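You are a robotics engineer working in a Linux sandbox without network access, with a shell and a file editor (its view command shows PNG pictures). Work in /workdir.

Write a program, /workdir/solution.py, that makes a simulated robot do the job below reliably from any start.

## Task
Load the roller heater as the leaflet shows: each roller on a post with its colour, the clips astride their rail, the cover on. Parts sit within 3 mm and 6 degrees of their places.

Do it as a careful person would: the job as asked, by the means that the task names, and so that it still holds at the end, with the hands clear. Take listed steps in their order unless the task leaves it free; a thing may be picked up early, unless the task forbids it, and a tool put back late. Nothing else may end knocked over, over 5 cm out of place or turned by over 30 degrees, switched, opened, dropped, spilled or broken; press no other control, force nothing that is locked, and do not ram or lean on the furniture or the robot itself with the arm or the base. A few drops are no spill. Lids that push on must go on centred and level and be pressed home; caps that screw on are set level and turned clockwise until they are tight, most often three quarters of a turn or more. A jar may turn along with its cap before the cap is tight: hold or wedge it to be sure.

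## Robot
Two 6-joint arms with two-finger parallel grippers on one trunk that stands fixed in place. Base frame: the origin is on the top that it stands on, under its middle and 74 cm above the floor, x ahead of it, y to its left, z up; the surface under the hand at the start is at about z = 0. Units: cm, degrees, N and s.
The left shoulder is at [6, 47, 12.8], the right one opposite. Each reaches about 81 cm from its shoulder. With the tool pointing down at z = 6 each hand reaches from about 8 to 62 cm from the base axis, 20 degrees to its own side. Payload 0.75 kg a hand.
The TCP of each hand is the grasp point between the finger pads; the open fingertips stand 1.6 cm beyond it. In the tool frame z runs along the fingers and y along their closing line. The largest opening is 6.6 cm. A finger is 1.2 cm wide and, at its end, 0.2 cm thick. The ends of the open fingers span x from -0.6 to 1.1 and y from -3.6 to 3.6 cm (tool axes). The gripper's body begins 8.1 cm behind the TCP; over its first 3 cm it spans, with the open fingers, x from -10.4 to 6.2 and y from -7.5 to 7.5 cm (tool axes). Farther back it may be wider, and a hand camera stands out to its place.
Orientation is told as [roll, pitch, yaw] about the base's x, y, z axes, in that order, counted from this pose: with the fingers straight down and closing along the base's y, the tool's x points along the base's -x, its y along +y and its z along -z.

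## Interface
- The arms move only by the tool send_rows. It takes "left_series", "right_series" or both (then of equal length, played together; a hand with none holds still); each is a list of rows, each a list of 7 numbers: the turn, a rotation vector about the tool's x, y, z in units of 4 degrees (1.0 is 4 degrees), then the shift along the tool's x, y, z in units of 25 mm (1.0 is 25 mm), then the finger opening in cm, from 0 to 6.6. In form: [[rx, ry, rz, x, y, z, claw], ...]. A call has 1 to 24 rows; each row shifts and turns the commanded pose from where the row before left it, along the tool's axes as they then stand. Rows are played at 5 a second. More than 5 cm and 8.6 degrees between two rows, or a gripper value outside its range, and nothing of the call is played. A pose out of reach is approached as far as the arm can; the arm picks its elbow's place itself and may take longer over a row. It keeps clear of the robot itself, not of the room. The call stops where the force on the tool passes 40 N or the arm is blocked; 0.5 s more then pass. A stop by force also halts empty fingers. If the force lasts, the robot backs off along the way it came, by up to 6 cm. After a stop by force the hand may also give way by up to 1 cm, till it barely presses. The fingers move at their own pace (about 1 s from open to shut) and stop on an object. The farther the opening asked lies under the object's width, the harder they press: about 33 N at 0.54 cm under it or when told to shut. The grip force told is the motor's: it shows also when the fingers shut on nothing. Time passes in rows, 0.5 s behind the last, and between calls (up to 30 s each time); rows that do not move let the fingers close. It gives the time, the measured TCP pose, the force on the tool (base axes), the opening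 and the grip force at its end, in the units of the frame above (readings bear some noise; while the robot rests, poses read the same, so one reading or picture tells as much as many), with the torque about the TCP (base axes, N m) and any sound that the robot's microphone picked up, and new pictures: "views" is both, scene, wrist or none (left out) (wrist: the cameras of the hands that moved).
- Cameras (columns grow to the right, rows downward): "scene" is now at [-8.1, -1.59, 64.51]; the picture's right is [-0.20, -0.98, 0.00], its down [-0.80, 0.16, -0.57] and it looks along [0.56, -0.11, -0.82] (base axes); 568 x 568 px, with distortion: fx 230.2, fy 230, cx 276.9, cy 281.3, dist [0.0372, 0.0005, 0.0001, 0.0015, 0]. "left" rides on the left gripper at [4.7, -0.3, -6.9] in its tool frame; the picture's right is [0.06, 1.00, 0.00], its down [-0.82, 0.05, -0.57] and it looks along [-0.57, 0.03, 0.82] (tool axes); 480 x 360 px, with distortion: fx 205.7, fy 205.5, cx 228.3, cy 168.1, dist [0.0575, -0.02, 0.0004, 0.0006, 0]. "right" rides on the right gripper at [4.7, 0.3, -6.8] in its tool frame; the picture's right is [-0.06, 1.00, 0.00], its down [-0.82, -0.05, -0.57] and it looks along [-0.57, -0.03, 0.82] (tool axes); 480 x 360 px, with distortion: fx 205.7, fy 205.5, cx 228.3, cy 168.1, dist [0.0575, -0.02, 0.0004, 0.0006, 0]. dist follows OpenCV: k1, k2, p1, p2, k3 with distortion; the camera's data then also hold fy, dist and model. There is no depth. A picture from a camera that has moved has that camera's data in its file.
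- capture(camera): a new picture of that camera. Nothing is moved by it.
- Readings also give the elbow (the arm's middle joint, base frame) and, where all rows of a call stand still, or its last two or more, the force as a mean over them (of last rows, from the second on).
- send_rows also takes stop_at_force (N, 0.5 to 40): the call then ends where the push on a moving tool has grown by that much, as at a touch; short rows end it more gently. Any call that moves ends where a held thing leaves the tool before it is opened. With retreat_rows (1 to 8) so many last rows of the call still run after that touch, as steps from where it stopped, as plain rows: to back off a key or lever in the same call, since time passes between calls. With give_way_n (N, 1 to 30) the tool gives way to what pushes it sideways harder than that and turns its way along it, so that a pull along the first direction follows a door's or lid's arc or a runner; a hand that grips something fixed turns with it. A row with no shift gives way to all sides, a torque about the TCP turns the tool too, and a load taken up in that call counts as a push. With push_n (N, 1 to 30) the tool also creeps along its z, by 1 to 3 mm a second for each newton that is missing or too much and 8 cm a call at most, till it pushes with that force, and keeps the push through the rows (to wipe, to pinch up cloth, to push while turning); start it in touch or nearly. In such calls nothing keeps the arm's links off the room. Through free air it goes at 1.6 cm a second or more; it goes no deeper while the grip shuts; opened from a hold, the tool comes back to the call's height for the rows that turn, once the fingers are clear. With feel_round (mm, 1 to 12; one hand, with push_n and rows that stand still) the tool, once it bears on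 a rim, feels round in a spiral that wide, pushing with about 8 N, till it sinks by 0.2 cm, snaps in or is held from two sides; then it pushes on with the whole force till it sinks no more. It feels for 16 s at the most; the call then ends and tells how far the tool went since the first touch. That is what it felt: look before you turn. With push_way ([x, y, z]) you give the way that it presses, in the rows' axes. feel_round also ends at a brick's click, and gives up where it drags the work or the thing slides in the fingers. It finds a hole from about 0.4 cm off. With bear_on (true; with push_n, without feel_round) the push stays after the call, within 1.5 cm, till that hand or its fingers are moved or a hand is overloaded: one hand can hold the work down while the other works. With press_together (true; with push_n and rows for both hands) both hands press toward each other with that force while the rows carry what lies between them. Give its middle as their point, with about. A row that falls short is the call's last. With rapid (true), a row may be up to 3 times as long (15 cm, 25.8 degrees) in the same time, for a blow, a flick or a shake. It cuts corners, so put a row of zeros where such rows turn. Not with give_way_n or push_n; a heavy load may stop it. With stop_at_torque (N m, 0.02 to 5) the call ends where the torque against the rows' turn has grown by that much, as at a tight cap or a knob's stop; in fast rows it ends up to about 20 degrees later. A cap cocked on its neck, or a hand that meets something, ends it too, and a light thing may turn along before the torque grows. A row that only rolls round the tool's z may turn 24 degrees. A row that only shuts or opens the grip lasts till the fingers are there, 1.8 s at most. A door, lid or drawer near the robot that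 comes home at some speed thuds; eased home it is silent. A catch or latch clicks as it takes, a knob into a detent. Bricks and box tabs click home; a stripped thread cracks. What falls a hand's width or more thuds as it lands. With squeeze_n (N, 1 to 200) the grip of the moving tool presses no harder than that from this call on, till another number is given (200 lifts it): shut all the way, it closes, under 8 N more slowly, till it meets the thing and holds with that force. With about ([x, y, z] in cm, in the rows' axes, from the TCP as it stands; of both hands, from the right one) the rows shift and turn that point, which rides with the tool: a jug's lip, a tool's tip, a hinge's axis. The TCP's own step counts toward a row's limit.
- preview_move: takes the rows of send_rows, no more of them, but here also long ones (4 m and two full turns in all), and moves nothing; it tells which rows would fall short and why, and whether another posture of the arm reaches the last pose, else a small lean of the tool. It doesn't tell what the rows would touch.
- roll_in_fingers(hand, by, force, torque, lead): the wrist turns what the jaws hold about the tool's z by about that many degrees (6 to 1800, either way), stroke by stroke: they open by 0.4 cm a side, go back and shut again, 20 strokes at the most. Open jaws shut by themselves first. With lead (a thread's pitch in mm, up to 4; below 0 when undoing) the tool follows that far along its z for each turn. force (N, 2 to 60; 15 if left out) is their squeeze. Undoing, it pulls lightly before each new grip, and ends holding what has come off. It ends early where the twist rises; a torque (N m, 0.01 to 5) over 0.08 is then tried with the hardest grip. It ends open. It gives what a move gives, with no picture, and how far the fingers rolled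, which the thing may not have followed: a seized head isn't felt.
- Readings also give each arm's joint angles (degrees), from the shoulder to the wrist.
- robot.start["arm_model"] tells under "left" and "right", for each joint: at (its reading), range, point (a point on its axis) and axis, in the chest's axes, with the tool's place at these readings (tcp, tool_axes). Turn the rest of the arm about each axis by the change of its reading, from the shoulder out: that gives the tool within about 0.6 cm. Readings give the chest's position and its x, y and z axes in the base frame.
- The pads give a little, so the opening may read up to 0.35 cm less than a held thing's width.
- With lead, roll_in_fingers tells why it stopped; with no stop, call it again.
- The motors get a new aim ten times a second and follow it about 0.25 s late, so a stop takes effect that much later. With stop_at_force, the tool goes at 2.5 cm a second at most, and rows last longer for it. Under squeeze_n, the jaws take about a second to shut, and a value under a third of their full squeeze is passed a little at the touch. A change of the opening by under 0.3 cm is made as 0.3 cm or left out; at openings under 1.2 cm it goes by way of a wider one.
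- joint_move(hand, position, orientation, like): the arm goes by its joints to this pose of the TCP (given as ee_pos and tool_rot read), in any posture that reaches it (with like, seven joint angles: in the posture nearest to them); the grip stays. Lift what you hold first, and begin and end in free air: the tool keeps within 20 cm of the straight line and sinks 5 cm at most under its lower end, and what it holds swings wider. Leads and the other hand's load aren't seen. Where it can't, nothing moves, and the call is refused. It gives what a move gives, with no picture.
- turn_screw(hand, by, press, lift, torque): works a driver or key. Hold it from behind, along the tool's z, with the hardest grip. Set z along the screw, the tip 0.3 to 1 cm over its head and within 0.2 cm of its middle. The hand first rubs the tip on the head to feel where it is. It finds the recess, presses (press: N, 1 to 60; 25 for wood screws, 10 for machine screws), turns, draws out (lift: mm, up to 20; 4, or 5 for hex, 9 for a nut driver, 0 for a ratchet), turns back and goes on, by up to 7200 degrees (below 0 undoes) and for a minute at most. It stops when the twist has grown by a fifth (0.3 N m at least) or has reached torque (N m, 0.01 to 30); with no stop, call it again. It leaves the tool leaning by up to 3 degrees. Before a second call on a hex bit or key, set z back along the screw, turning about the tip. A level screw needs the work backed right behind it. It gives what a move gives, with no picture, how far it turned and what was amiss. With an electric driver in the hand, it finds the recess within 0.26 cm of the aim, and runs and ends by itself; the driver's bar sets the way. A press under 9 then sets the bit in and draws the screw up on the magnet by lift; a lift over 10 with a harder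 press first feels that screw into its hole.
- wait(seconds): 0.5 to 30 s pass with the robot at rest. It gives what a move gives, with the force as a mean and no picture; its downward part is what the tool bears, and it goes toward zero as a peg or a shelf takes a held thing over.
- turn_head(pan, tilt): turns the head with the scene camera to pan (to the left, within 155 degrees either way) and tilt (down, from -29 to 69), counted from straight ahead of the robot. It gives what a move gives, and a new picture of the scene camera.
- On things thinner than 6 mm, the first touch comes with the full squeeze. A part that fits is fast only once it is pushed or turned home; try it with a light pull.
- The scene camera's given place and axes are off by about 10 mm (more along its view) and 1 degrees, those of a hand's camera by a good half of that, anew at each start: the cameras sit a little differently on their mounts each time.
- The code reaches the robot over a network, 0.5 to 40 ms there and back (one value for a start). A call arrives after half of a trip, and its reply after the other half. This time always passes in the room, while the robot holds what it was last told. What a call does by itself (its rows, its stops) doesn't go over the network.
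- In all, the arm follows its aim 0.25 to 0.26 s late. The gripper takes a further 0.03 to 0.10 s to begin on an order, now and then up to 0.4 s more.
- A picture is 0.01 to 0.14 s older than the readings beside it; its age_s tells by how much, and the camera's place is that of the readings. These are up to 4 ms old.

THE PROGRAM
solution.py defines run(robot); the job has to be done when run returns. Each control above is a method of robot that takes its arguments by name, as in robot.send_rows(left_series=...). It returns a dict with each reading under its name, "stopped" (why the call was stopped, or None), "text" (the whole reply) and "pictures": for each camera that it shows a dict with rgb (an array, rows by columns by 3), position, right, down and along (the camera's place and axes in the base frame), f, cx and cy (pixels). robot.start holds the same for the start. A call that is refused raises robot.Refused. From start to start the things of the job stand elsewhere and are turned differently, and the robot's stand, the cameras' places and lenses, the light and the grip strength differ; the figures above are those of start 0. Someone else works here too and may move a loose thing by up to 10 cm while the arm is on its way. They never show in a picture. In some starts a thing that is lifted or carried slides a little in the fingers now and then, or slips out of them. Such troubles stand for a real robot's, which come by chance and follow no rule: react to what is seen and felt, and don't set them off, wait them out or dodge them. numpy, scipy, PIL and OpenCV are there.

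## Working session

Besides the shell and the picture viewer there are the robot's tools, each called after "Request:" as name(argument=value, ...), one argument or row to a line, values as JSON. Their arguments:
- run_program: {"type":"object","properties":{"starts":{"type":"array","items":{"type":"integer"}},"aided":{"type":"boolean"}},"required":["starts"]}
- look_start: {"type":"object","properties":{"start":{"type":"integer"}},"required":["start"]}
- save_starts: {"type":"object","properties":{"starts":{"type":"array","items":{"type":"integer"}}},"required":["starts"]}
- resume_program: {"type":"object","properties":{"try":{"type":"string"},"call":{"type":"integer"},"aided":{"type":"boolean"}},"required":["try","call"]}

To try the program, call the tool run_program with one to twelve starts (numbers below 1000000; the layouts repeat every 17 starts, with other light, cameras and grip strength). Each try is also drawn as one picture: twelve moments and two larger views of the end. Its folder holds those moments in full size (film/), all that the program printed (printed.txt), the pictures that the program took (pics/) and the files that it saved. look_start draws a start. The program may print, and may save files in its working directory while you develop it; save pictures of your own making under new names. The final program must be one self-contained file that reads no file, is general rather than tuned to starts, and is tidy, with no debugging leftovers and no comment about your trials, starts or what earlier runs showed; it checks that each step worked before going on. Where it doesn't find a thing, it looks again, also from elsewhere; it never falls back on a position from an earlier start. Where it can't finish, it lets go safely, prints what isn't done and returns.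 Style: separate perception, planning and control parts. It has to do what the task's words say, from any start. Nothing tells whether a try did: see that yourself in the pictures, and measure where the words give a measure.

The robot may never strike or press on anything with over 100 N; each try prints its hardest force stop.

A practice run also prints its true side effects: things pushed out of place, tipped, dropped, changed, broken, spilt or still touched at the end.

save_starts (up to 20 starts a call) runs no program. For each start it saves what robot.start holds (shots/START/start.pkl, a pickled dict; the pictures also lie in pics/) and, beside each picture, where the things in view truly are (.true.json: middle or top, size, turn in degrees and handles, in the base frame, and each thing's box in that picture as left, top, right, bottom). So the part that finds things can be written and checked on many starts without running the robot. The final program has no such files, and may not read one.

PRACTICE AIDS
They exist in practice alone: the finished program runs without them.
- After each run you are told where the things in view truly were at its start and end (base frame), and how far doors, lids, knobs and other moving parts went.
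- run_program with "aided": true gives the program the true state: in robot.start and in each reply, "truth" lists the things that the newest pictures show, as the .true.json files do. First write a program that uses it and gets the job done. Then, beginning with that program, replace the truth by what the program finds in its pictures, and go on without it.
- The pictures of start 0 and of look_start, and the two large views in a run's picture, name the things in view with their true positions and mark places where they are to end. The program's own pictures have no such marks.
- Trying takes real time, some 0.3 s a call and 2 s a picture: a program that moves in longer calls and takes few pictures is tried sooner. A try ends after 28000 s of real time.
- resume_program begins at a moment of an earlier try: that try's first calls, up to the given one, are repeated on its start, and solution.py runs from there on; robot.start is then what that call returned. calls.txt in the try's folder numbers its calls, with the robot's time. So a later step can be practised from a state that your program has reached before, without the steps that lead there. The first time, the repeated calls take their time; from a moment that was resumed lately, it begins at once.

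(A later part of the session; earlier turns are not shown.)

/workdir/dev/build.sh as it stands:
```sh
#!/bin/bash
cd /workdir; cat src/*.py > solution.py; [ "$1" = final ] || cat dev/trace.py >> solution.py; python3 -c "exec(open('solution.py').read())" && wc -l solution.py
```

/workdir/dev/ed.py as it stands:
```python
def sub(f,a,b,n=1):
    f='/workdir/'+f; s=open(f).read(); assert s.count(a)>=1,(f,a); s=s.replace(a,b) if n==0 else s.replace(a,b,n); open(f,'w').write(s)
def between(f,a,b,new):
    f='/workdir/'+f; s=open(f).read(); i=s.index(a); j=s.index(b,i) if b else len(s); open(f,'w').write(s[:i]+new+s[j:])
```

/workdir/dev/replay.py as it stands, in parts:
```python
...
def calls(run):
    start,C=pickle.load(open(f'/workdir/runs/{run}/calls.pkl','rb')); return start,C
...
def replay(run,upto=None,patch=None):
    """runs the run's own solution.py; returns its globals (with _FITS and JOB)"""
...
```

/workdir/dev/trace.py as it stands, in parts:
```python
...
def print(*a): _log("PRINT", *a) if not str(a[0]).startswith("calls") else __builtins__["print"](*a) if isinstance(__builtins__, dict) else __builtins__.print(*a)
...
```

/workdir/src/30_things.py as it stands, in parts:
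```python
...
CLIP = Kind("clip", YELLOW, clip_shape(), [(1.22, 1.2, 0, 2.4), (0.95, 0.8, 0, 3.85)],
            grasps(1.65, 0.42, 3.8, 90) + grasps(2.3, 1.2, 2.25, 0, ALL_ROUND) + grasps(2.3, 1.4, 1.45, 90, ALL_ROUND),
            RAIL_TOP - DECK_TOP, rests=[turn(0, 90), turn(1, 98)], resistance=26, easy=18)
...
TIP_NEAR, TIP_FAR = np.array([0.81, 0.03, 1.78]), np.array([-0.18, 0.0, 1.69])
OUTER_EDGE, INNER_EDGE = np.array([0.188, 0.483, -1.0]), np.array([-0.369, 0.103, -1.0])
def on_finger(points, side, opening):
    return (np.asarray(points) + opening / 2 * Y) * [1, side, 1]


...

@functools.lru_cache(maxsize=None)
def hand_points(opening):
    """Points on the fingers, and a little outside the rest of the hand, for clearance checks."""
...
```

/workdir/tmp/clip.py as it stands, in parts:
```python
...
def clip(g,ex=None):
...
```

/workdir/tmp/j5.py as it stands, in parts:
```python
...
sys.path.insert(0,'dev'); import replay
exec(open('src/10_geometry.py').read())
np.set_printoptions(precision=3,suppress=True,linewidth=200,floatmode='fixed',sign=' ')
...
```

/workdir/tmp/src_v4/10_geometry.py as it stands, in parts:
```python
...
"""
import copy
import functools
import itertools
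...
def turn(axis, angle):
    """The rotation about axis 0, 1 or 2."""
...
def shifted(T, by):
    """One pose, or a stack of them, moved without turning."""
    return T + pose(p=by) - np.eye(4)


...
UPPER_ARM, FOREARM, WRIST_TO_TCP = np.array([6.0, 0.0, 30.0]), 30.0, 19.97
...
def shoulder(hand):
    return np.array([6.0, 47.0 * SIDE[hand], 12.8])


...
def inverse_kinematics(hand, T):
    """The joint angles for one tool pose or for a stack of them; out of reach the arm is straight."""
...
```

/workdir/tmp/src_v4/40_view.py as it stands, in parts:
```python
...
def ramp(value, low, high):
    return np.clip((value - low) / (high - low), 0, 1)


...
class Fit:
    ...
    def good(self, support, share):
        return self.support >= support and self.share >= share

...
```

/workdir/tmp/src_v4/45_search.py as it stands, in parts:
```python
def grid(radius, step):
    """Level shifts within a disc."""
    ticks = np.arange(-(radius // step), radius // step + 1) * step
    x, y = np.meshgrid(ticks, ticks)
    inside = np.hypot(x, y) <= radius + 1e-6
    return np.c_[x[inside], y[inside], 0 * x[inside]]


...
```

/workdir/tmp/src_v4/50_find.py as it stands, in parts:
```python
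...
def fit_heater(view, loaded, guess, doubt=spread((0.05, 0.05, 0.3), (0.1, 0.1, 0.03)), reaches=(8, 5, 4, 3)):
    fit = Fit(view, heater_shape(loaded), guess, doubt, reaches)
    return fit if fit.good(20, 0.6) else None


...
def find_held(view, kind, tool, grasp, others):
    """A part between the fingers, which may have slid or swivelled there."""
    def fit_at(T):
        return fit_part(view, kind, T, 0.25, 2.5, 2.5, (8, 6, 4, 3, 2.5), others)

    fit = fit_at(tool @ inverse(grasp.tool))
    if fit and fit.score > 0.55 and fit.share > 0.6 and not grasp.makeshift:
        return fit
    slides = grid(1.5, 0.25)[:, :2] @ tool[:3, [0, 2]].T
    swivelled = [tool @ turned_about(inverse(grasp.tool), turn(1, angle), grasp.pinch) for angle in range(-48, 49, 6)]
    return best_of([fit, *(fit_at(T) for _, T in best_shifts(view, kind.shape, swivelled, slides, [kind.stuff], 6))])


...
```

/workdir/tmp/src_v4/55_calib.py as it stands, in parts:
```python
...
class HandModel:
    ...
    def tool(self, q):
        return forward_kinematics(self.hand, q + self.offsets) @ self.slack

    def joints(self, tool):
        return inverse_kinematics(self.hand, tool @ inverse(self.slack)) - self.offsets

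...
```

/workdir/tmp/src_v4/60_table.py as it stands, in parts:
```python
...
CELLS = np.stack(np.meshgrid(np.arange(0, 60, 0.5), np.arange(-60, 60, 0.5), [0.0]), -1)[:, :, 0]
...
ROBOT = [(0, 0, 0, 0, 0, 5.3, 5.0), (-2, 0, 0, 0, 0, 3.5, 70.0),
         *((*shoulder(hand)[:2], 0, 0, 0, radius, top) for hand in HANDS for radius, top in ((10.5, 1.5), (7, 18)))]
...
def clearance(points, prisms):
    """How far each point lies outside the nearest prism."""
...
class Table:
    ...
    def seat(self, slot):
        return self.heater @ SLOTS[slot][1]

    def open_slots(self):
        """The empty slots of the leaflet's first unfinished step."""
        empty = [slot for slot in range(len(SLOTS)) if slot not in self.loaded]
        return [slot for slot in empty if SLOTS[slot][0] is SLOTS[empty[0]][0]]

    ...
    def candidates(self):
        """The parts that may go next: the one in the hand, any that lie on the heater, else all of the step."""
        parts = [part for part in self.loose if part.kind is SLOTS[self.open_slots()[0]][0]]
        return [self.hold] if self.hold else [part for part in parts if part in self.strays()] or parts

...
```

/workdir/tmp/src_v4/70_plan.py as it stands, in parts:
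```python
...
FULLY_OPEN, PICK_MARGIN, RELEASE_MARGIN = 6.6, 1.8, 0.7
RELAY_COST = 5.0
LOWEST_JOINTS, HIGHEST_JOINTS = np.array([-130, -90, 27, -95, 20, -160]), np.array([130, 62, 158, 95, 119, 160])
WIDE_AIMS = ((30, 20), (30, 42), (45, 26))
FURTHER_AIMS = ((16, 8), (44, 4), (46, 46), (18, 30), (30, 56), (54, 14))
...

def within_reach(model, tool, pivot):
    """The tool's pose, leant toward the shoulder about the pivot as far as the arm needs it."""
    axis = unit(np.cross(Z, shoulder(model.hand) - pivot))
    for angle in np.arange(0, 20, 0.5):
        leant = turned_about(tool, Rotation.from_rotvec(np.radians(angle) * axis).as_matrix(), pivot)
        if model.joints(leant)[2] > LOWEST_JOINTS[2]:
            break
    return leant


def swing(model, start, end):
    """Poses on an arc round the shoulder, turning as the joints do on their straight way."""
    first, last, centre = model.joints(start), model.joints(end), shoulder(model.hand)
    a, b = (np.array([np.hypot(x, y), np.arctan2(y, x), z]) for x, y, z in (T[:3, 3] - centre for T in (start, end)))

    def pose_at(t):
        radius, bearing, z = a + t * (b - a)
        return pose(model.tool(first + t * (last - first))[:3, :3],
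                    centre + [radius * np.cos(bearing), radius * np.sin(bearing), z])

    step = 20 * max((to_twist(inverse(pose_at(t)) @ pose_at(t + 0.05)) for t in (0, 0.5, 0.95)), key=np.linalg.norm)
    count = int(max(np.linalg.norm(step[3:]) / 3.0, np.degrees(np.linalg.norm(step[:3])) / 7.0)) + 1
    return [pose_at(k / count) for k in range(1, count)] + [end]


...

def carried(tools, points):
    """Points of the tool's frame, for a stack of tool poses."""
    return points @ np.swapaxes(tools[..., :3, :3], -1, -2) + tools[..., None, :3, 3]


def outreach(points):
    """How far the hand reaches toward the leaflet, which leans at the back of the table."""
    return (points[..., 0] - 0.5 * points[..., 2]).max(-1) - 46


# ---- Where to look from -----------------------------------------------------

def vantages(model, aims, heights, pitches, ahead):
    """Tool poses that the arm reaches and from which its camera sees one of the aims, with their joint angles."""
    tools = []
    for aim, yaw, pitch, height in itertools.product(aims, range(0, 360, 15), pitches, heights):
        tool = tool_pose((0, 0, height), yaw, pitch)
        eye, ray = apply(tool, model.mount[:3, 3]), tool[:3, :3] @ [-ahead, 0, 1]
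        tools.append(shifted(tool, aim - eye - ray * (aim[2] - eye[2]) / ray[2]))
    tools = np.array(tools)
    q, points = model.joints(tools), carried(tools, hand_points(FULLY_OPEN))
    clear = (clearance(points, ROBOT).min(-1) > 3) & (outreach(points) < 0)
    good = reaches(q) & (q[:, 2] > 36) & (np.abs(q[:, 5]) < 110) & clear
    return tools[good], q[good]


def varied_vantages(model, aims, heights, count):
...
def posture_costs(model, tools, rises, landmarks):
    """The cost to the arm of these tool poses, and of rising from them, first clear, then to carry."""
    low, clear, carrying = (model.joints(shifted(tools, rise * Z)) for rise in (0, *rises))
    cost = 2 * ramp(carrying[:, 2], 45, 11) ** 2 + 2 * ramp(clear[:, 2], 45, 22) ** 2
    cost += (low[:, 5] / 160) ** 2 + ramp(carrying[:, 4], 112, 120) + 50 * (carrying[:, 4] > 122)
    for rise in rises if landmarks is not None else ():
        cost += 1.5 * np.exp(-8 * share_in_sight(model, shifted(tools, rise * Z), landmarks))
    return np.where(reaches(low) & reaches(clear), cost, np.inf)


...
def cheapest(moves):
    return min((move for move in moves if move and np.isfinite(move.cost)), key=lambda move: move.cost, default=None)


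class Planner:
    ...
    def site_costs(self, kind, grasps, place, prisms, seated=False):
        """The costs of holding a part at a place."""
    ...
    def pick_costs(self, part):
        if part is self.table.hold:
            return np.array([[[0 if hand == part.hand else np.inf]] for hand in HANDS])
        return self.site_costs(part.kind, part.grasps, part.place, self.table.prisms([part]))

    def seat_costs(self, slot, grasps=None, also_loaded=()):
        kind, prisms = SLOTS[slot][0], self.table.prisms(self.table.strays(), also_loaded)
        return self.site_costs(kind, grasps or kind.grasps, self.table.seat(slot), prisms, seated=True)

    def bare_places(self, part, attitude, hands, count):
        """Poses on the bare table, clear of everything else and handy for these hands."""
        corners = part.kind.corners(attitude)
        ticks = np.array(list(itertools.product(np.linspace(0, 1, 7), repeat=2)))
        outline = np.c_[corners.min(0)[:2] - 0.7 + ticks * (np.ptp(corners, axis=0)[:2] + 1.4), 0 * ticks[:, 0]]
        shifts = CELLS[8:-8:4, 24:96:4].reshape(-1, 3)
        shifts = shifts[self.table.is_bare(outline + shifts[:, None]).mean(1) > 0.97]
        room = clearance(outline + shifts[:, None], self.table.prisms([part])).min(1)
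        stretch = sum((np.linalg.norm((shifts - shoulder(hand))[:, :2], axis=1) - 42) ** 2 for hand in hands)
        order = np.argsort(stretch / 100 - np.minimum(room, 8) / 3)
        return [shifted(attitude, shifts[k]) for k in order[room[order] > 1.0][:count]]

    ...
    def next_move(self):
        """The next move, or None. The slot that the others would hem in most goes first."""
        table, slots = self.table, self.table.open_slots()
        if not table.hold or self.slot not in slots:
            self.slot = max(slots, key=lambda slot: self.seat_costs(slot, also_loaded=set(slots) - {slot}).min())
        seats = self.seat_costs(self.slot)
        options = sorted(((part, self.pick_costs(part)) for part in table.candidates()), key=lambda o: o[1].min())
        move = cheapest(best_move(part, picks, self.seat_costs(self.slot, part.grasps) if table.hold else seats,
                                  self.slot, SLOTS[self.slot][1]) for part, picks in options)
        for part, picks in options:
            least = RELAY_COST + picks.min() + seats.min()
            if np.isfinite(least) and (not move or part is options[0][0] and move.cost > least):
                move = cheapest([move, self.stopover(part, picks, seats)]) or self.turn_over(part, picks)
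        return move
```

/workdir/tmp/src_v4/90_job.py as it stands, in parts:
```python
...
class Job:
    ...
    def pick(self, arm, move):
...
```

```bash
cd /workdir && cat dev/replay.py; cat dev/load.py; cat dev/mkresume.py; cat dev/ed.py; ls runs; ls tmp/src_v4
```

```text
"""replay a run offline: R=Replay(run); R.go() runs the current sources against the logged replies"""
import pickle,glob,numpy as np,cv2,os
class End(BaseException): pass
def calls(run):
    start,C=pickle.load(open(f'/workdir/runs/{run}/calls.pkl','rb')); return start,C
import functools
@functools.lru_cache(None)
def numbers(run):
    have=sorted({int(os.path.basename(f).split('_')[0]) for f in glob.glob(f'/workdir/runs/{run}/pics/*.png')})
    ks=[k+1 for k,(n,kw,r) in enumerate(calls(run)[1]) if not isinstance(r,str) and r['pictures']]
    return dict(zip(ks[::-1],have[::-1]))
def withpics(run,k,rep):
    k=numbers(run).get(k,0)
    if not k and not glob.glob(f'/workdir/runs/{run}/pics/000_*.png'): return rep
    rep=dict(rep); rep['pictures']={c:{**p,'rgb':np.ascontiguousarray(cv2.imread(f'/workdir/runs/{run}/pics/{k:03d}_{c}.png')[...,::-1])} for c,p in rep['pictures'].items()}; return rep
class Fake:
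    class Refused(Exception): pass
    def __init__(s,run,upto=None):
        s.run=run; st,s.C=calls(run); s.start=withpics(run,0,st); s.k=0; s.upto=upto or len(s.C)
    def __getattr__(s,name):
        def call(**kw):
            if s.k>=s.upto: raise End
            n,k,rep=s.C[s.k]; s.k+=1
            if n!=name: print('diverged at',s.k); raise End
            if isinstance(rep,str): raise s.Refused(rep)
            return withpics(s.run,s.k,rep)
        return call
def replay(run,upto=None,patch=None):
    """runs the run's own solution.py; returns its globals (with _FITS and JOB)"""
    G={'_KEEP':True}; exec(compile(open(f'/workdir/runs/{run}/solution.py').read(),'sol','exec'),G)
    G['_wrap'](G['Job'],'__init__',lambda o,s,*a: G.__setitem__('JOB',s))
    G['_VIEWS']={}
    G['_wrap'](G['Arm'],'look',lambda o,s: G['_VIEWS'].__setitem__(len(G['_CALLS']),(o,s.tool,s.width,s.hand)))
    if patch: patch(G)
    try: G['run'](Fake(run,upto))
    except End: pass
    return G
"""exec all source parts into one namespace"""
import glob, pickle, json, time, sys, numpy as np
for _f in sorted(glob.glob('/workdir/src/*.py')): exec(compile(open(_f).read(),_f,'exec'),globals())
from mont import *
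np.set_printoptions(precision=3,suppress=True,linewidth=200)
def log(run): return pickle.load(open(f'/workdir/runs/{run}/log.pkl','rb'))
def shot(s): return pickle.load(open(f'/workdir/shots/{s}/start.pkl','rb'))
def truth(s): return json.load(open(f'/workdir/shots/{s}/pics/000_scene.true.json'))['things']
def drawfit(fits,s=2,flip=True,gamma=.75,blind=True):
    fits=fits if isinstance(fits,(list,tuple)) else [fits]
    v=fits[0].view if isinstance(fits[0],Fit) else fits[0]; im=255*(v.rgb/255)**gamma
    if blind: im=im*(1-.3*v.blind[...,None])+.3*v.blind[...,None]*np.array([0,0,255])
    im=cv2.resize(im.astype(np.uint8),None,fx=s,fy=s,interpolation=cv2.INTER_CUBIC)
    for f in fits:
        if not isinstance(f,Fit): continue
        i,px,o=f.visible_edges(); m=dict(zip(f.index,f.misses()[0]))
        for k,p in zip(i,px):
            c=(255,255,0) if k not in m else (0,255,0) if abs(m[k])<1 else (255,0,0)
            cv2.circle(im,tuple((((p+.5)*s-.5)*16).astype(int)),18,c,-1,cv2.LINE_AA,4)
    return np.ascontiguousarray(im[::-1,::-1]) if flip else im
def crop(im,c,r):
    c=np.array(c).astype(int); return cv2.copyMakeBorder(im,r,r,r,r,0)[max(c[1],0):max(c[1],0)+2*r,max(c[0],0):max(c[0],0)+2*r]
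def bundle(build,G,obs,fixed=(),reaches=(6,5,4,3,3,2.5,2.5,2.5),damp=30.):
    """obs: list of [view,pose,doubt,extra]; build(G,extra)->shape"""
    names=[k for k in G if k not in fixed]; T0=[o[1] for o in obs]; G0=dict(G)
    for R in reaches:
        A=np.eye(len(names))*damp;b=damp*np.array([G[k]-G0[k] for k in names]); keep=[];rs=[]; cache={}
        for o,t0 in zip(obs,T0):
            v,T,D,ex=o
            if ex not in cache: cache[ex]=[build(G,ex)]+[build({**G,k:G[k]+1e-5},ex) for k in names]
            f=Fit.__new__(Fit); f.view=v; f.shape=cache[ex][0]; f.pose=T; f.others=(); f.find_edges(R); r,J=f.misses(); Jg=[]
            for s in cache[ex][1:]: f.shape=s; Jg.append((f.misses()[0]-r)/1e-5)
            Jg=np.array(Jg).T; W=1/(1+(r/(R/4))**2)/.5**2; P=np.linalg.inv(D)
            Hi=np.linalg.inv(J.T@(J*W[:,None])+P); gp=J.T@(W*r)+P@to_twist(inverse(t0)@T); Xm=J.T@(Jg*W[:,None])
            A+=Jg.T@(Jg*W[:,None])-Xm.T@Hi@Xm; b+=Jg.T@(W*r)-Xm.T@Hi@gp; keep.append((Hi,Xm,gp)); rs.append(np.median(np.abs(r)))
        d=-np.linalg.solve(A,b)
        for k,e in zip(names,d): G[k]+=e
        for o,(Hi,Xm,gp) in zip(obs,keep): o[1]=o[1]@from_twist(-Hi@(gp+Xm@d))
    print('res',np.array(rs).round(2)); print({k:round(float(x),3) for k,x in G.items()}); print('sd',dict(zip(names,np.sqrt(np.diag(np.linalg.inv(A))).round(3).tolist())))
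    return G
def darkblind(v,thr=60):
    m=(cv2.GaussianBlur(v.rgb.max(2),(0,0),1)<thr).astype(np.uint8); m=cv2.morphologyEx(m,cv2.MORPH_OPEN,np.ones((7,7)))
    n,l,st,_=cv2.connectedComponentsWithStats(m); m=np.isin(l,[k for k in range(1,n) if st[k,4]>6000])
    v.blind[cv2.dilate(m.astype(np.uint8),np.ones((7,7)))>0]=1; return v
def rawview(r,h,d=(3,.8)): p=r['pictures'][h]; return View(p,read_camera_pose(p),spread(*d))
def zoom(f,size=300,pad=.75):
    im=drawfit(f,4,flip=False); px=(f.view.project(apply(f.pose,f.shape.points))+.5)*4; c=(px.min(0)+px.max(0))/2; r=int(min(700,np.ptp(px,axis=0).max()*pad))
    return np.ascontiguousarray(cv2.resize(crop(im,np.clip(c,0,[im.shape[1]-1,im.shape[0]-1]),r),(size,size),interpolation=cv2.INTER_AREA)[::-1,::-1])
"""mkresume.py run call [python to edit st]: build a solution.py that carries the job's state at the last step boundary up to that call"""
import sys,os,pickle,base64,zlib,copy; sys.path.insert(0,'/workdir/dev')
import replay, numpy as np
run,upto=sys.argv[1],int(sys.argv[2]); f=f'/workdir/tmp/state2_{run}_{upto}.pkl'
if not os.path.exists(f):
    S={}
    def patch(G):
        def snap(job,*a):
            sc=getattr(job,'scout',job)
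            if getattr(job,'unchecked',None): return
            t=job.table; K=G['KINDS']; st=dict(k=len(G['_CALLS']),heater=t.heater,loaded=t.loaded,bare=t.bare,out=sc.out,loose=[(K.index(p.kind),p.place,p.doubt) for p in t.loose],
                hold=t.hold and (K.index(t.hold.kind),t.hold.hand,tuple(t.hold.grasp),t.hold.origin),lost=getattr(t,'lost',None) and (K.index(t.lost[0]),t.lost[1]))
            for h,a in sc.arms.items():
                st[h]={k:getattr(a,k) for k in('command','goal','heading','opening')}; st[h+'m']={k:v for k,v in vars(a.model).items()}
            S['s']=copy.deepcopy(st)
        G['_wrap'](G['Job'],'advance',before=snap)
    replay.replay(run,upto,patch); pickle.dump(S['s'],open(f,'wb'))
st=pickle.load(open(f,'rb')); os.system('/workdir/dev/build.sh')
if len(sys.argv)>3: exec(sys.argv[3])
open('/workdir/solution.py','a').write('_STATE = %r\n'%base64.b64encode(zlib.compress(pickle.dumps(st))).decode()); print('resume at call',st['k'],'loaded',sorted(st['loaded']))
def sub(f,a,b,n=1):
    f='/workdir/'+f; s=open(f).read(); assert s.count(a)>=1,(f,a); s=s.replace(a,b) if n==0 else s.replace(a,b,n); open(f,'w').write(s)
def between(f,a,b,new):
    f='/workdir/'+f; s=open(f).read(); i=s.index(a); j=s.index(b,i) if b else len(s); open(f,'w').write(s[:i]+new+s[j:])
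002_start1
003_start0
004_start15
005_start1
006_start0
006_start13
006_start2
006_start4
006_start7
006_start9
007_start3
007_start5
007_start6
008_start3
009_start7
010_start7
011_start7
012_start7
013_start7
014_start7
015_start17
015_start18
015_start22
015_start30
016_start35
017_start35
018_start39
018_start42
018_start44
018_start46
018_start47
018_start48
019_start48
020_start48
10_geometry.py
20_shape.py
30_things.py
40_view.py
45_search.py
50_find.py
55_calib.py
60_table.py
70_plan.py
80_arm.py
90_job.py
```

```bash
cd /workdir && cat > tmp/q1.py <<'E'
import sys; sys.path.insert(0,'dev')
import replay, numpy as np
np.set_printoptions(precision=1,suppress=True,linewidth=200)
run=sys.argv[1]; rng=[(int(a),int(b)) for a,b in (x.split('-') for x in sys.argv[2:])]
def patch(G):
    def after(o,s,goals,point):
        k=len(G['_CALLS'])
        if any(a<=k<=b for a,b in rng): print(k,'want',s.model.joints(s.goal),'cmd-want',G['inverse_kinematics'](s.hand,s.command)-s.model.joints(s.goal),'q-want',s.q-s.model.joints(s.goal),'head',s.heading[:3],'F',s.force)
    G['_wrap'](G['Arm'],'follow',after)
    def fh(o,view,kind,tool,grasp,others):
        k=len(G['_CALLS'])
        if grasp.makeshift:
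            f=G['fit_part'](view,kind,tool@G['inverse'](grasp.tool),.25,2.5,2.5,(8,6,4,3,2.5),others)
            print(k,'held',kind.name,'best',o and (o.support,o.expected,round(o.score,2),G['_tw'](grasp.tool@G['inverse'](tool)@o.pose)),'plain',f and (f.support,f.expected,round(f.score,2),G['_tw'](grasp.tool@G['inverse'](tool)@f.pose)))
    G['_wrap'](G,'find_held',fh)
G=replay.replay(run,None,patch)
print([m.offsets for m in G['JOB'].scout.models.values()])
E
(python3 tmp/q1.py 018_start47 650-660 > tmp/o1.txt & python3 tmp/q1.py 018_start48 > tmp/o2.txt; wait); cat tmp/o1.txt tmp/o2.txt
```

```text
573 held clip best (70, 72, np.float64(0.91), '[0.2 -40.7 -0.2][0.92 0.00 0.41]') plain (50, 56, np.float64(0.75), '[0.0 -0.3 0.0][0.04 0.00 0.16]')
578 held clip best (77, 87, np.float64(0.94), '[-1.6 8.8 0.2][-0.32 -0.06 -0.28]') plain (44, 74, np.float64(0.91), '[-1.6 -0.0 0.2][0.08 0.05 0.55]')
583 held clip best (61, 71, np.float64(0.67), '[0.3 30.0 -0.3][-0.56 0.01 0.59]') plain None
589 held clip best (63, 72, np.float64(0.92), '[0.5 1.0 0.7][-0.02 0.01 -0.03]') plain (63, 72, np.float64(0.92), '[0.5 1.0 0.7][-0.02 0.01 -0.03]')
650 want [ 15.8   4.5  83.9  11.   86.9 -73.7] cmd-want [-0.2 -1.8 -1.3 -0.1  0.5  0.1] q-want [ 0.4 -1.1  0.6 -1.5 -0.6 -0.1] head [ 0.2 -0.9 -1. ] F [  0.9  -0.5 -10.9]
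651 want [ 56.8  39.9  29.2  12.7 104.2 -85.7] cmd-want [ 0.1 -0.3 -1.1  0.1  0.  -0.2] q-want [ 1.2 -2.4  5.4 -2.8 -3.  -0.7] head [ 1.  1. -1.] F [-13.5 -21.7 -13.5]
653 want [ 56.9  44.6  28.2  12.7 104.8 -85.9] cmd-want [-0.1  0.8 -2.9  1.1  1.1  0.2] q-want [ 1.  -1.9  4.5 -2.  -2.6 -0.8] head [-1.  1. -1.] F [-14.8 -23.9 -12.6]
654 want [ 56.9  46.2  28.8  12.5 104.2 -86. ] cmd-want [-0.8  2.5 -6.1  2.5  2.9  0.7] q-want [ 0.2 -0.7  2.6 -0.5 -1.5 -0.7] head [-1.  1. -1.] F [-14.9 -23.9 -10.1]
655 want [ 57.   45.8  32.4  12.3 101.7 -86.8] cmd-want [-0.9  3.1 -0.1  2.9 -0.4  0.8] q-want [-0.2 -0.5  5.1  0.7 -3.6 -0.3] head [-1.  1.  1.] F [ 5.4  8.1 16.3]
660 want [ 56.3  46.5  27.2  14.7 105.2 -85.2] cmd-want [-0.1 -2.7 -1.   0.1  0.   0.1] q-want [-0.  -1.5 -2.  -0.1  0.6  0.7] head [-1. -1. -1.] F [-6.6 -8.4 -7.5]
[array([ 1.3, -0.3,  0.1, -3.8, -0.7,  1.2]), array([-2.4, -0.5,  0.7,  4.5,  0.8, -2.6])]
627 held clip best (56, 70, np.float64(0.88), '[-0.3 -33.9 0.6][0.75 0.00 0.31]') plain (73, 87, np.float64(0.8), '[-0.4 0.9 0.1][0.05 -0.01 0.13]')
633 held clip best (78, 85, np.float64(0.88), '[0.2 36.2 -0.3][-0.71 -0.00 0.21]') plain (53, 69, np.float64(0.76), '[-0.1 2.2 0.1][-0.04 -0.01 -0.13]')
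638 held clip best (71, 83, np.float64(0.87), '[-0.3 0.2 -0.8][-0.08 -0.02 0.07]') plain (71, 83, np.float64(0.87), '[-0.3 0.2 -0.8][-0.08 -0.02 0.07]')
[array([ 0.4, -0.1,  0.2, -0.5,  2.5, -0.4]), array([-0. , -0.3,  0.1,  0.9,  1.1, -0.4])]
```

```bash
cd /workdir && cat > tmp/q2.py <<'E'
import sys; sys.path.insert(0,'dev')
import replay
st,C=replay.calls('018_start47')
for k in (575,657):
    print(k,C[k-1][2]['text'][:1500]); print(list(C[k-1][2].keys()))
E
python3 tmp/q2.py; grep -l preview_move runs/*/solution.py; grep -l joint_move runs/*/solution.py; grep -n STOPPED runs/018_start4[78]/trace.txt | cut -c1-150
```

```text
575 time_s: 680.4
left_ee_pos: [23.86, 45.75, 25.72]
left_tool_rot: [4.5, 1.0, 0.6]
left_wrist_force: [0.1, -0.3, -0.9]
left_ft_torque: [-0.01, -0.02, -0.01]
left_gripper_width: 2.86
left_grasp_force: 0.1
left_joint angles: [8.7, -32.8, 0.0, 114.5, -4.3, 100.1, 8.5]
left_elbow: [-5.11, 48.69, 41.2]
right_ee_pos: [44.21, -47.96, 16.89]
right_tool_rot: [0.8, 21.0, -72.4]
right_wrist_force: [1.9, 2.6, 0.2]
right_ft_torque: [0.03, 0.16, -0.15]
right_gripper_width: 2.34
right_grasp_force: 26.2
right_joint angles: [-11.1, 10.7, 0.0, 90.1, 18.8, 89.0, 59.5]
right_elbow: [17.21, -49.2, 41.19]
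right joints allow a turn about the tool's z of: [110.0, -230.0]
chest position: [-0.01, -0.0, 12.79]
chest axes: [[1.0, -0.0002, 0.0], [0.0002, 1.0, 0.0], [0.0, 0.0, 1.0]]
head pan, tilt: [0.1, 58.0]
stops so far: 3, the hardest at 40 N
stopped in row 22 (right hand): the force on the tool passed its limit at 40 N (the readings are from after the stop); the commanded pose is now the measured one
['stopped', 'text', 'time_s', 'left_ee_pos', 'left_tool_rot', 'left_wrist_force', 'left_ft_torque', 'left_gripper_width', 'left_grasp_force', 'left_joint angles', 'left_elbow', 'right_ee_pos', 'right_tool_rot', 'right_wrist_force', 'right_ft_torque', 'right_gripper_width', 'right_grasp_force', 'right_joint angles', 'right_elbow', "right joints allow a turn about the tool's z of", 'chest position', 'chest axes', 'head pan, tilt', 'stops so far', 'stopped in row 22 (right hand)', 'pictures']
657 time_s: 783.5
left_ee_pos: [23.85, 45.76, 25.72]
left_tool_rot: [4.5, 1.0, 0.6]
left_wrist_force: [0.1, 0.9, -0.2]
left_ft_torque: [0.01, -0.04, -0.01]
left_gripper_width: 2.86
left_grasp_force: 0.1
left_joint angles: [8.7, -32.8, 0.0, 114.5, -4.3, 100.1, 8.5]
left_elbow: [-5.11, 48.69, 41.2]
right_ee_pos: [32.4, 1.33, 13.68]
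right_tool_rot: [0.6, -13.9, 146.1]
right_wrist_force: [-11.8, -16.5, -9.8]
right_ft_torque: [0.4, -0.35, 0.02]
right_gripper_width: 1.56
right_grasp_force: 27.1
right_joint angles: [56.4, 44.2, 0.0, 40.2, 13.9, 96.0, -88.4]
right_elbow: [20.01, -26.0, 30.19]
right joints allow a turn about the tool's z of: [260.0, -80.0]
chest position: [-0.01, 0.01, 12.79]
chest axes: [[1.0, 0.0, 0.0], [0.0, 1.0, 0.0], [0.0, 0.0, 1.0]]
head pan, tilt: [0.1, 58.0]
stops so far: 4, the hardest at 40 N
stopped in row 1 (right hand): the force on the tool passed its limit at 40 N (the readings are from after the stop); the commanded pose is now the measured one
['stopped', 'text', 'time_s', 'left_ee_pos', 'left_tool_rot', 'left_wrist_force', 'left_ft_torque', 'left_gripper_width', 'left_grasp_force', 'left_joint angles', 'left_elbow', 'right_ee_pos', 'right_tool_rot', 'right_wrist_force', 'right_ft_torque', 'right_gripper_width', 'right_grasp_force', 'right_joint angles', 'right_elbow', "right joints allow a turn about the tool's z of", 'chest position', 'chest axes', 'head pan, tilt', 'stops so far', 'stopped in row 1 (right hand)', 'pictures']
runs/010_start7/solution.py
runs/018_start47/trace.txt:610: 458 STOPPED stopped in row 23 (right hand): the arm was blocked (upper arm on something outside); the commanded pose i
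runs/018_start47/trace.txt:616: 459 STOPPED stopped in row 3 (right hand): the arm was blocked (upper arm on something outside); the commanded pose is
runs/018_start47/trace.txt:773: 575 STOPPED stopped in row 22 (right hand): the force on the tool passed its limit at 40 N (the readings are from afte
runs/018_start47/trace.txt:889: 657 STOPPED stopped in row 1 (right hand): the force on the tool passed its limit at 40 N (the readings are from after
runs/018_start48/trace.txt:668: 507 STOPPED stopped in row 1 (right hand): the force on the tool passed its limit at 40 N (the readings are from after
runs/018_start48/trace.txt:710: 536 STOPPED stopped in row 14 (right hand): the arm was blocked (upper arm on something outside); the commanded pose i
runs/018_start48/trace.txt:831: 630 STOPPED stopped in row 2 (right hand): the force on the tool passed its limit at 40 N (the readings are from after
runs/018_start48/trace.txt:846: 635 STOPPED stopped in row 6 (right hand): the arm was blocked (hand on something outside); the commanded pose is now 
```

```bash
cd /workdir && grep -n "preview_move\|joint_move" -r runs/*/solution.py tmp/*.py dev/*.py *.md 2>/dev/null | head; cat runs/010_start7/printed.txt | head -40 | cut -c1-400
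```

```text
runs/010_start7/solution.py:1430:        _log(robot.preview_move(right_series=rows))
()
    ~~~~~~~~~~~~~~^^
  File "solution.py", line 1343, in run
    self.carry_out(plan_move(self.models, self.table))
    ~~~~~~~~~~~~~~^^^^^^^^^^^^^^^^^^^^^^^^^^^^^^^^^^^^
  File "solution.py", line 1321, in carry_out
    hold = self.pick(arm, move)
  File "solution.py", line 1380, in g
    out = f(*a, **k)
  File "solution.py", line 1284, in pick
    self.sight_part(arm, part, 0.6, 0)
    ~~~~~~~~~~~~~~~^^^^^^^^^^^^^^^^^^^
  File "solution.py", line 1243, in sight_part
    raise Setback(f"a {part.kind.name} is not where it was")
<run_path>.Setback: a large purple roller is not where it was

calls 127 | 127 SETBACK a large purple roller is not where it was
```

```bash
cd /workdir && cat > solution.py <<'E'
import numpy as np
def run(robot):
    s=robot.start
    print(s['right_ee_pos'],s['right_tool_rot'],s['right_joint angles'])
    z=[[0,0,0,0,0,0,0.0]]
    r=robot.preview_move(right_series=z); print(r)
    r=robot.preview_move(left_series=[[0,0,0,0,0,0,3.0]]); print(r)
    def show(r,h='left'): print(r['time_s'],r[h+'_ee_pos'],r[h+'_tool_rot'],r[h+'_joint angles'],r[h+'_gripper_width'],r['stopped'],r['text'].split('stops so far')[-1][-300:] if 'stops so far' in r['text'] else r['text'][-200:])
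    show(s)
    for k in range(3):
        try:
            r=robot.joint_move(hand='left',position=s['left_ee_pos'],orientation=s['left_tool_rot'],like=s['left_joint angles']); show(r)
        except robot.Refused as e: print('refused',e)
        r=robot.send_rows(left_series=[[0,0,0,0,0,0,3.0]]*2); show(r)
    r=robot.send_rows(left_series=[[0,0,0,0,0,-.8,3.0]]*2); show(r)
    r=robot.send_rows(left_series=[[0,0,0,0,0,.8,3.0]]*2); show(r)
    r=robot.joint_move(hand='left',position=s['left_ee_pos'],orientation=s['left_tool_rot']); show(r)
    r=robot.preview_move(left_series=[[0,0,0,0,0,-30,3.0]]); print(r)
E
```

```text
(no output)
```

Request:
resume_program(
  try="018_start48",
  call=421,
)

```text
start 48: the program ran to its end; ended at 501 s after 12 calls; force stops 0; side effects: roller clip is still touched; picture: runs/021_start48/film.png
truly, at the start (base frame, cm): roller heater middle [32.8, -2.8, 4.8], turned -2.0 degrees; large roller middle [46.3, 33.7, 3.7], turned 19.0 degrees; large roller middle [40.1, 23.0, 3.7], turned 22.0 degrees; large roller middle [38.6, 11.7, 3.1], turned -163.0 degrees; large roller middle [26.3, 36.5, 3.7], turned -90.0 degrees; medium roller middle [46.4, 25.7, 3.7], turned 15.0 degrees; medium roller middle [35.8, 37.0, 3.7], turned -90.0 degrees; medium roller middle [33.0, 11.8, 3.1], turned -91.0 degrees; small roller middle [46.4, 18.0, 3.7], turned -173.0 degrees; small roller middle [39.8, 30.0, 3.7], turned -90.0 degrees; small roller middle [32.7, 21.2, 3.7], turned -90.0 degrees; roller clip middle [23.6, -22.9, 2.5], turned 165.0 degrees; roller clip middle [32.7, -21.6, 2.5], turned -151.0 degrees; roller clip middle [26.8, -35.5, 2.5], turned -90.0 degrees; roller clip middle [24.3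, -39.8, 2.5], turned 144.0 degrees; clear roller cover middle [43.4, -32.5, 5.7], turned -90.0 degrees
truly, at the end (base frame, cm): roller heater middle [32.8, -2.8, 4.8], turned -2.0 degrees; large roller middle [32.7, 0.7, 8.1], turned -4.0 degrees; large roller middle [37.7, 0.6, 8.1], turned 51.0 degrees; large roller middle [22.7, 1.1, 8.1], turned 74.0 degrees; large roller middle [27.7, 0.9, 8.1], turned -162.0 degrees; medium roller middle [29.6, -6.5, 8.1], turned 12.0 degrees; medium roller middle [22.1, -6.3, 8.1], turned -162.0 degrees; medium roller middle [25.8, -6.3, 8.1], turned -52.0 degrees; small roller middle [36.2, -6.7, 8.1], turned -156.0 degrees; small roller middle [33.1, -6.6, 8.1], turned -82.0 degrees; small roller middle [39.4, -6.7, 8.1], turned 168.0 degrees; roller clip middle [23.6, -22.8, 15.9], turned 165.0 degrees; roller clip middle [32.7, -21.6, 2.5], turned -151.0 degrees; roller clip middle [26.8, -35.5, 2.5], turned -90.0 degrees; roller clip middle [24.3, -39.8, 2.5], turned 144.0 degrees; clear roller cover middle [43.4, -32.5, 5.7], turned -90.0 degrees
pan, tilt: [0.0, 58.0]
495.4 [25.16, 45.01, 25.99] [0.9, -2.0, -0.9] [7.1, -32.4, 0.0, 113.5, -1.1, 97.0, 5.9] 3.02 None , -15.2, 0.0, 116.3, 2.1, 70.4, -21.6]
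right_elbow: [4.7, -48.72, 43.29]
chest position: [-0.02, -0.0, 12.8]
chest axes: [[1.0, 0.0, 0.0], [0.0, 1.0, 0.0], [0.0, 0.0, 1.0]]
head pan, tilt: [0.0, 58.0]
496.3 [25.13, 45.0, 25.99] [0.9, -1.9, -0.9] [7.1, -32.4, 0.0, 113.6, -1.1, 97.0, 5.9] 3.02 None , 43.29]
left joints allow a turn about the tool's z of: [180.0, -170.0]
chest position: [-0.02, -0.0, 12.8]
chest axes: [[1.0, 0.0, 0.0], [0.0, 1.0, 0.0], [0.0, 0.0, 1.0]]
head pan, tilt: [0.0, 58.0]
497.1 [25.13, 45.0, 25.98] [0.9, -1.9, -0.9] [7.1, -32.4, 0.0, 113.6, -1.1, 97.0, 5.9] 3.02 None , -15.3, 0.0, 116.2, 2.1, 70.4, -21.3]
right_elbow: [4.7, -48.72, 43.29]
chest position: [-0.02, -0.0, 12.8]
chest axes: [[1.0, 0.0, 0.0], [0.0, 1.0, 0.0], [0.0, 0.0, 1.0]]
head pan, tilt: [0.0, 58.0]
498.0 [25.12, 45.0, 25.97] [0.9, -1.9, -0.9] [7.1, -32.4, 0.0, 113.6, -1.1, 97.0, 5.9] 3.02 None , 43.29]
left joints allow a turn about the tool's z of: [180.0, -170.0]
chest position: [-0.02, -0.0, 12.8]
chest axes: [[1.0, 0.0, 0.0], [0.0, 1.0, 0.0], [0.0, 0.0, 1.0]]
head pan, tilt: [0.0, 58.0]
498.9 [24.82, 45.0, 29.59] [0.9, -1.6, -0.9] [7.2, -31.3, 0.0, 105.9, -1.1, 104.0, 6.0] 3.02 None , 43.29]
left joints allow a turn about the tool's z of: [180.0, -160.0]
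chest position: [-0.02, -0.0, 12.8]
chest axes: [[1.0, 0.0, 0.0], [0.0, 1.0, 0.0], [0.0, 0.0, 1.0]]
head pan, tilt: [0.0, 58.0]
499.8 [25.32, 44.93, 25.82] [1.0, -0.9, -1.0] [7.2, -31.4, 0.0, 113.2, -1.1, 97.4, 6.0] 3.02 None , 43.29]
left joints allow a turn about the tool's z of: [180.0, -160.0]
chest position: [-0.02, -0.0, 12.8]
chest axes: [[1.0, 0.0, 0.0], [0.0, 1.0, 0.0], [0.0, 0.0, 1.0]]
head pan, tilt: [0.0, 58.0]
500.6 [25.34, 44.94, 25.7] [1.0, -0.9, -1.0] [7.2, -31.4, 0.0, 113.4, -1.1, 97.3, 6.0] 3.02 None , -15.3, 0.0, 116.1, 2.1, 70.5, -21.3]
right_elbow: [4.69, -48.8, 43.31]
chest position: [-0.02, -0.0, 12.8]
chest axes: [[1.0, 0.0, 0.0], [0.0, 1.0, 0.0], [0.0, 0.0, 1.0]]
head pan, tilt: [0.0, 58.0]
{'stopped': None, 'text': 'left hand would fall short: row 1 (row 1: joint 5 at its end (1 is at the shoulder); short by 59.7 cm and 0.0 degrees; no clear posture reaches the last pose from here)', 'left hand would fall short': 'row 1 (row 1: joint 5 at its end (1 is at the shoulder); short by 59.7 cm and 0.0 degrees; no clear posture reaches the last pose from here)', 'pictures': {}}
```

```bash
cd /workdir && head -12 runs/021_start48/printed.txt | cut -c1-600
```

```text
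[23.54, -22.42, 17.62] [-1.1, -8.5, 74.3] [53.2, -15.2, 0.0, 116.6, 2.1, 70.3, -21.6]
{'stopped': None, 'text': 'every row is in reach', 'every row is in reach': '', 'pictures': {}}
{'stopped': None, 'text': 'every row is in reach', 'every row is in reach': '', 'pictures': {}}
492.8 [25.17, 45.01, 26.04] [0.9, -2.1, -0.9] [7.1, -32.4, 0.0, 113.4, -1.1, 97.1, 5.9] 3.93 None  43.29]
right joints allow a turn about the tool's z of: [190.0, -150.0]
chest position: [-0.02, -0.0, 12.8]
chest axes: [[1.0, 0.0, 0.0], [0.0, 1.0, 0.0], [0.0, 0.0, 1.0]]
head pan, tilt: [0.0, 58.0]
493.5 [25.17, 45.01, 26.02] [0.9, -2.0, -0.9] [7.1, -32.4, 0.0, 113.5, -1.1, 97.0, 5.9] 3.93 None , -15.2, 0.0, 116.4, 2.1, 70.4, -21.6]
right_elbow: [4.7, -48.72, 43.29]
chest position: [-0.02, -0.0, 12.8]
chest axes: [[1.0, 0.0, 0.0], [0.0, 1.0, 0.0], [0.0, 0.0, 1.0]]
```

```bash
cd /workdir && cat > tmp/e1.py <<'E'
import sys; sys.path.insert(0,'dev')
from ed import *
sub('src/10_geometry.py','import copy\n','import contextlib\nimport copy\n')
between('src/30_things.py','@functools.lru_cache(maxsize=None)\ndef hand_points',None,'''# Points a little outside the hand's body, for clearance checks: the fingers' rail, the camera, a bracket, the wrist.
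HAND_BODY = np.array([*itertools.product((-2.6, 2.6), np.linspace(-7.8, 7.8, 7), [-6.7]),
                      *((x, y, z) for x, z in ((4.0, -7.0), (5.6, -6.3), (6.8, -7.6)) for y in (-1.2, 1.2)),
                      *((x, y, z) for x, z in ((-6, -10), (-10.9, -8.7), (-12.5, -11.2)) for y in (-2.6, 0, 2.6)),
                      *itertools.product((-4, 4), (-3.5, 3.5), (-12, -17, -22))])


@functools.lru_cache(maxsize=None)
def hand_points(opening):
    """Points on the fingers and round the hand's body."""
    points = list(HAND_BODY)
    for back, side in itertools.product((0, 0.6, 1.2, 1.8, 2.4, 3, 3.6, 4.4, 5.2, 6, 7.5), (-1, 1)):
        xs = np.linspace(max(TIP_FAR[0] - 0.4 * back, -2.6), min(TIP_NEAR[0] + 0.05 * back * (back + 1), 2.7), 3)
        ys = (back * INNER_EDGE[1], min(0.12 + 0.44 * back, 2.7))
        points += [on_finger((x, y, 1.75 - back), side, opening) for x in xs for y in ys]
    return np.array(points)


''')
sub('src/50_find.py','fit.good(20, 0.6)','fit.good(10, 0.6)')
sub('src/50_find.py','and not grasp.makeshift:','and not (kind.round and grasp.makeshift):')
f='src/70_plan.py'
sub(f,'RELAY_COST = 5.0\n','RELAY_COST = 5.0\nSIDE_ROOM = 59.5  # how far to either side the arms may go, since a wall may stand beside the table\n')
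between(f,'def carried(tools','# ---- Where to look','')
sub(f,'def within_reach(','''def carried(tools, points):
    """Points of the tool's frame, for a stack of tool poses."""
    return points @ np.swapaxes(tools[..., :3, :3], -1, -2) + tools[..., None, :3, 3]


def outreach(points):
    """How far the hand reaches toward the leaflet, which leans at the back of the table."""
    return (points[..., 0] - 0.5 * points[..., 2]).max(-1) - 46


def trespass(hand, tools):
    """By how much the arm comes too near to a side wall or to the robot itself, for a stack of tool poses."""
    bearing, lean = np.radians(np.moveaxis(inverse_kinematics(hand, tools), -1, 0)[:2])
    elbow, body = shoulder(hand)[1] + UPPER_ARM[2] * np.sin(lean) * np.sin(bearing), carried(tools, HAND_BODY)
    aside = np.maximum(np.abs(elbow) + 3.5, np.abs(body[..., 1]).max(-1)) - SIDE_ROOM
    return np.maximum(aside, 0) + 3 * np.maximum(1.5 - clearance(body, ROBOT).min(-1), 0)


def roomy(hand, tool):
    """The tool's pose, shifted on the level as little as will give the arm room."""
    shifts = grid(9, 1.5)
    costs = 10 * trespass(hand, np.array([shifted(tool, by) for by in shifts])) + np.linalg.norm(shifts, axis=1)
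    return shifted(tool, shifts[costs.argmin()])


def within_reach(''')
sub(f,'return [pose_at(k / count) for k in range(1, count)] + [end]','return [roomy(model.hand, pose_at(k / count)) for k in range(1, count)] + [end]')
sub(f,'''    clear = (clearance(points, ROBOT).min(-1) > 3) & (outreach(points) < 0)
''','''    clear = (clearance(points, ROBOT).min(-1) > 3) & (outreach(points) < 0) & (trespass(model.hand, tools) == 0)
''')
sub(f,'''    for rise in rises if landmarks''','''    cost += 10 * np.max([trespass(model.hand, shifted(tools, rise * Z)) for rise in (0, rises[1])], 0)
    for rise in rises if landmarks''')
sub(f,'''        return self.site_costs(kind, grasps or kind.grasps, self.table.seat(slot), prisms, seated=True)
''','''        grasps, seat = grasps or kind.grasps, self.table.seat(slot)
        costs = self.site_costs(kind, grasps, seat, prisms, seated=True)
        if kind is CLIP:  # a neighbour on the camera's side hides the divider that a clip is aimed by
            sides = seat[:3, :3] @ kind.turns[:, :3, :3] @ turn(2, 90) @ -X
            costs += 0.7 * (clearance(seat[:3, 3] + 3 * sides + 3 * Z, prisms) < 0)
        return costs

    def next_slot(self, picks):
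        """The open slot that begins the cheapest order of filling them all, for parts that cost so much to pick."""
        handicap = np.minimum(picks.min(2), picks.min() + RELAY_COST).clip(0, 50)

        @functools.lru_cache(maxsize=None)
        def cost(slot, earlier):
            return min((self.seat_costs(slot, also_loaded=earlier).min(2) + handicap).min(), 100)

        return min(itertools.permutations(self.table.open_slots()),
                   key=lambda order: sum(cost(slot, frozenset(order[:k])) for k, slot in enumerate(order)))[0]
''')
between(f,'        """The next move, or None.','        move = cheapest(best_move','''        """The next move, or None."""
        table = self.table
        options = sorted(((part, self.pick_costs(part)) for part in table.candidates()), key=lambda o: o[1].min())
        if not table.hold or self.slot not in table.open_slots():
            self.slot = self.next_slot(options[0][1])
        seats = self.seat_costs(self.slot)
''')
sub(f,'shifts = CELLS[8:-8:4, 24:96:4]','shifts = CELLS[20:-16:4, 24:96:4]')
sub(f,'''        order = np.argsort(stretch / 100 - np.minimum(room, 8) / 3)
''','''        order = np.argsort(stretch / 100 - np.minimum(room, 8) / 3 + ramp(np.linalg.norm(shifts, axis=1), 22, 12))
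''')
E
python3 tmp/e1.py && head -c 300 src/40_view.py; tail -5 src/30_things.py; (python3 tmp/p2.py 0 1 2 3 4 5 6 7 8 > tmp/o1.txt & python3 tmp/p2.py 9 10 11 12 13 14 15 16 > tmp/o2.txt; wait); cat tmp/o1.txt tmp/o2.txt
```

```text
# =============================================================================
# Perception
# =============================================================================

# Hue range and the saturation over which a colour fades in.
HUES = {PURPLE: (258, 314, 0.15, 0.4), PINK: (318, 368, 0.1, 0.3)        ys = (back * INNER_EDGE[1], min(0.12 + 0.44 * back, 2.7))
        points += [on_finger((x, y, 1.75 - back), side, opening) for x in xs for y in ys]
    return np.array(points)


0 15 21s r0:16/1.2 l1:24/2.3 l2:16/1.0 l3:8/0.6 r6:24/1.5 l(12,8,t0):0/6.1 r5:16/1.2 l(12,6,t0):16/6.6 r4:8/1.1 l7:24/1.9 l8:16/1.4 l9:8/0.6 r10:0/2.9 r11:8/2.4 r12:0/1.0 r13:8/2.0 r14:0/1.3
1 15 8s l0:24/2.8 l2:16/1.1 l1:24/3.0 l3:16/1.4 l4:16/1.1 l6:8/0.6 l5:8/1.6 l8:0/0.4 l7:0/1.3 l9:0/0.6 r10:0/2.7 r11:8/2.2 r12:8/1.7 r13:16/2.0 r14:0/1.4
2 15 8s l3:24/1.4 l2:24/1.8 l1:24/1.9 l0:24/2.4 l4:8/0.8 l6:8/0.6 l5:0/1.6 l9:8/0.7 l8:16/1.1 l7:8/1.6 r10:0/2.7 r11:8/2.3 r12:0/1.2 r13:8/2.1 r14:0/1.2
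3 15 16s l(12,4,t0):0/6.0 r0:0/0.8 l1:24/1.9 l2:16/1.1 l3:8/0.8 l4:16/1.9 l6:8/0.6 l5:16/1.5 l8:0/0.4 l7:0/1.2 l9:16/1.0 r10:0/2.7 r11:8/2.4 r12:0/1.1 r13:8/1.8 r14:0/1.4
4 15 7s l0:0/0.7 l2:0/0.4 l1:0/0.9 l3:16/1.2 l4:8/0.8 l6:8/0.6 l5:8/1.7 l9:24/1.4 l8:16/1.0 l7:24/2.7 r13:8/1.7 r12:8/1.0 r11:0/1.9 r10:0/3.8 r14:0/1.4
5 15 7s l0:24/5.1 l2:8/0.7 l1:16/1.7 l3:8/0.7 l4:24/2.2 l6:8/0.7 l5:16/1.4 l8:0/0.4 l7:0/1.2 l9:16/1.5 r10:16/4.3 r11:16/2.5 r12:0/1.2 r13:16/3.5 r14:16/2.2
6 15 8s l0:24/1.9 l2:8/0.4 l1:16/1.4 l3:16/1.1 l4:8/0.9 l6:0/0.5 l5:8/1.3 l8:0/0.4 l7:0/1.2 l9:8/0.8 r10:0/2.9 r11:8/2.4 r12:0/1.1 r13:0/4.0 r14:8/1.6
7 15 7s l0:0/0.6 l2:8/0.4 l1:0/0.9 l3:16/0.8 l4:0/0.9 l6:0/0.7 l5:16/1.5 l8:8/0.6 l7:0/1.2 l9:16/0.8 r13:0/1.0 r12:0/1.0 r11:0/2.0 r10:8/2.9 r14:8/1.3
8 15 7s l1:0/0.4 l0:0/0.9 l3:8/0.4 l2:0/1.0 l6:16/1.0 l5:16/1.7 l4:24/2.1 l9:24/1.7 l8:24/1.6 l7:24/6.0 r13:24/3.7 r12:16/1.9 r11:8/3.4 r10:8/3.4 r14:0/1.3
9 15 27s r1:8/0.6 l0:24/1.9 l3:24/1.3 l2:24/2.7 r4:0/0.8 l(26,0,t0):0/5.6 r6:0/0.6 l(26,0,t0):8/6.2 r5:0/1.1 r8:16/0.9 l(26,0,t0):0/6.3 r7:0/1.3 l(26,0,t0):8/5.7 r9:0/0.6 r13:0/1.1 r12:0/1.2 r10:16/5.6 r11:0/28.4 r14:0/1.4
10 15 8s l0:0/0.7 l2:0/0.4 l1:0/0.9 l3:0/0.6 l4:0/0.7 l6:8/0.6 l5:0/1.3 l9:16/0.9 l8:16/0.8 l7:16/3.1 r12:16/2.5 r11:8/3.7 r10:8/3.2 r(12,-12,t0):15m/9.6 l13:16/1.8 r14:24/2.6
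11 15 44s l(12,4,t0):0/5.4 l0:8/0.7 l(12,4,t0):0/5.4 r2:0/0.4 l1:16/1.4 l(12,4,t0):0/5.5 r3:0/0.4 l4:0/0.9 l6:16/1.3 l5:8/1.3 l7:24/2.0 l(12,4,t0):0/5.5 r9:0/0.3 l(12,-8,t0):16/6.9 r8:0/0.8 r13:0/0.9 r12:0/0.9 r11:0/2.4 r10:24/6.5 r14:0/1.3
12 15 30s r3:24/3.9 l2:24/3.9 l1:24/1.5 l0:16/1.4 r4:24/3.8 l(14,2,t0):0/5.6 r6:0/0.5 l(14,2,t0):0/6.2 r5:0/1.2 r8:24/1.5 l(14,2,t0):0/6.4 r7:0/1.4 l(14,6,t0):16/8.6 r9:8/0.6 r13:0/0.9 r12:0/1.0 r11:0/2.9 r(12,-2,t0):15m/10.6 r10:8/2.7 r14:0/1.4
13 15 8s l0:24/5.2 l2:8/0.7 l1:16/1.7 l3:0/0.4 l4:24/2.2 l6:8/0.7 l5:16/2.2 l8:0/0.4 l7:0/1.1 l9:8/0.8 r10:16/5.2 r11:16/2.5 r12:8/1.4 r(14,-10,t0):15m/8.9 r13:8/1.1 r14:16/4.8
14 15 7s l0:0/0.7 l2:8/0.5 l1:0/0.9 l3:16/0.9 l6:16/0.9 l5:16/1.3 l4:16/1.5 l9:24/2.7 l8:24/1.5 l7:24/2.9 r13:24/3.7 r12:16/2.2 r11:8/3.4 r10:24/8.8 r14:16/1.4
15 15 7s l0:0/0.6 l2:8/0.5 l1:0/0.9 l3:16/0.9 l4:0/0.9 l6:0/0.7 l5:16/1.6 l8:8/0.7 l7:0/1.2 l9:16/0.8 r13:0/1.0 r12:0/1.0 r11:0/2.2 r10:8/2.9 r14:8/1.3
16 15 8s r3:24/4.0 l2:24/2.0 l1:16/1.1 l0:8/0.9 l4:0/0.8 l6:16/1.1 l5:8/1.3 r9:24/3.4 l8:24/2.4 l7:24/2.4 r13:0/1.0 r12:8/1.3 r11:8/4.0 r(44,-22,t0):5m/10.5 r10:8/2.8 r14:0/1.3
```

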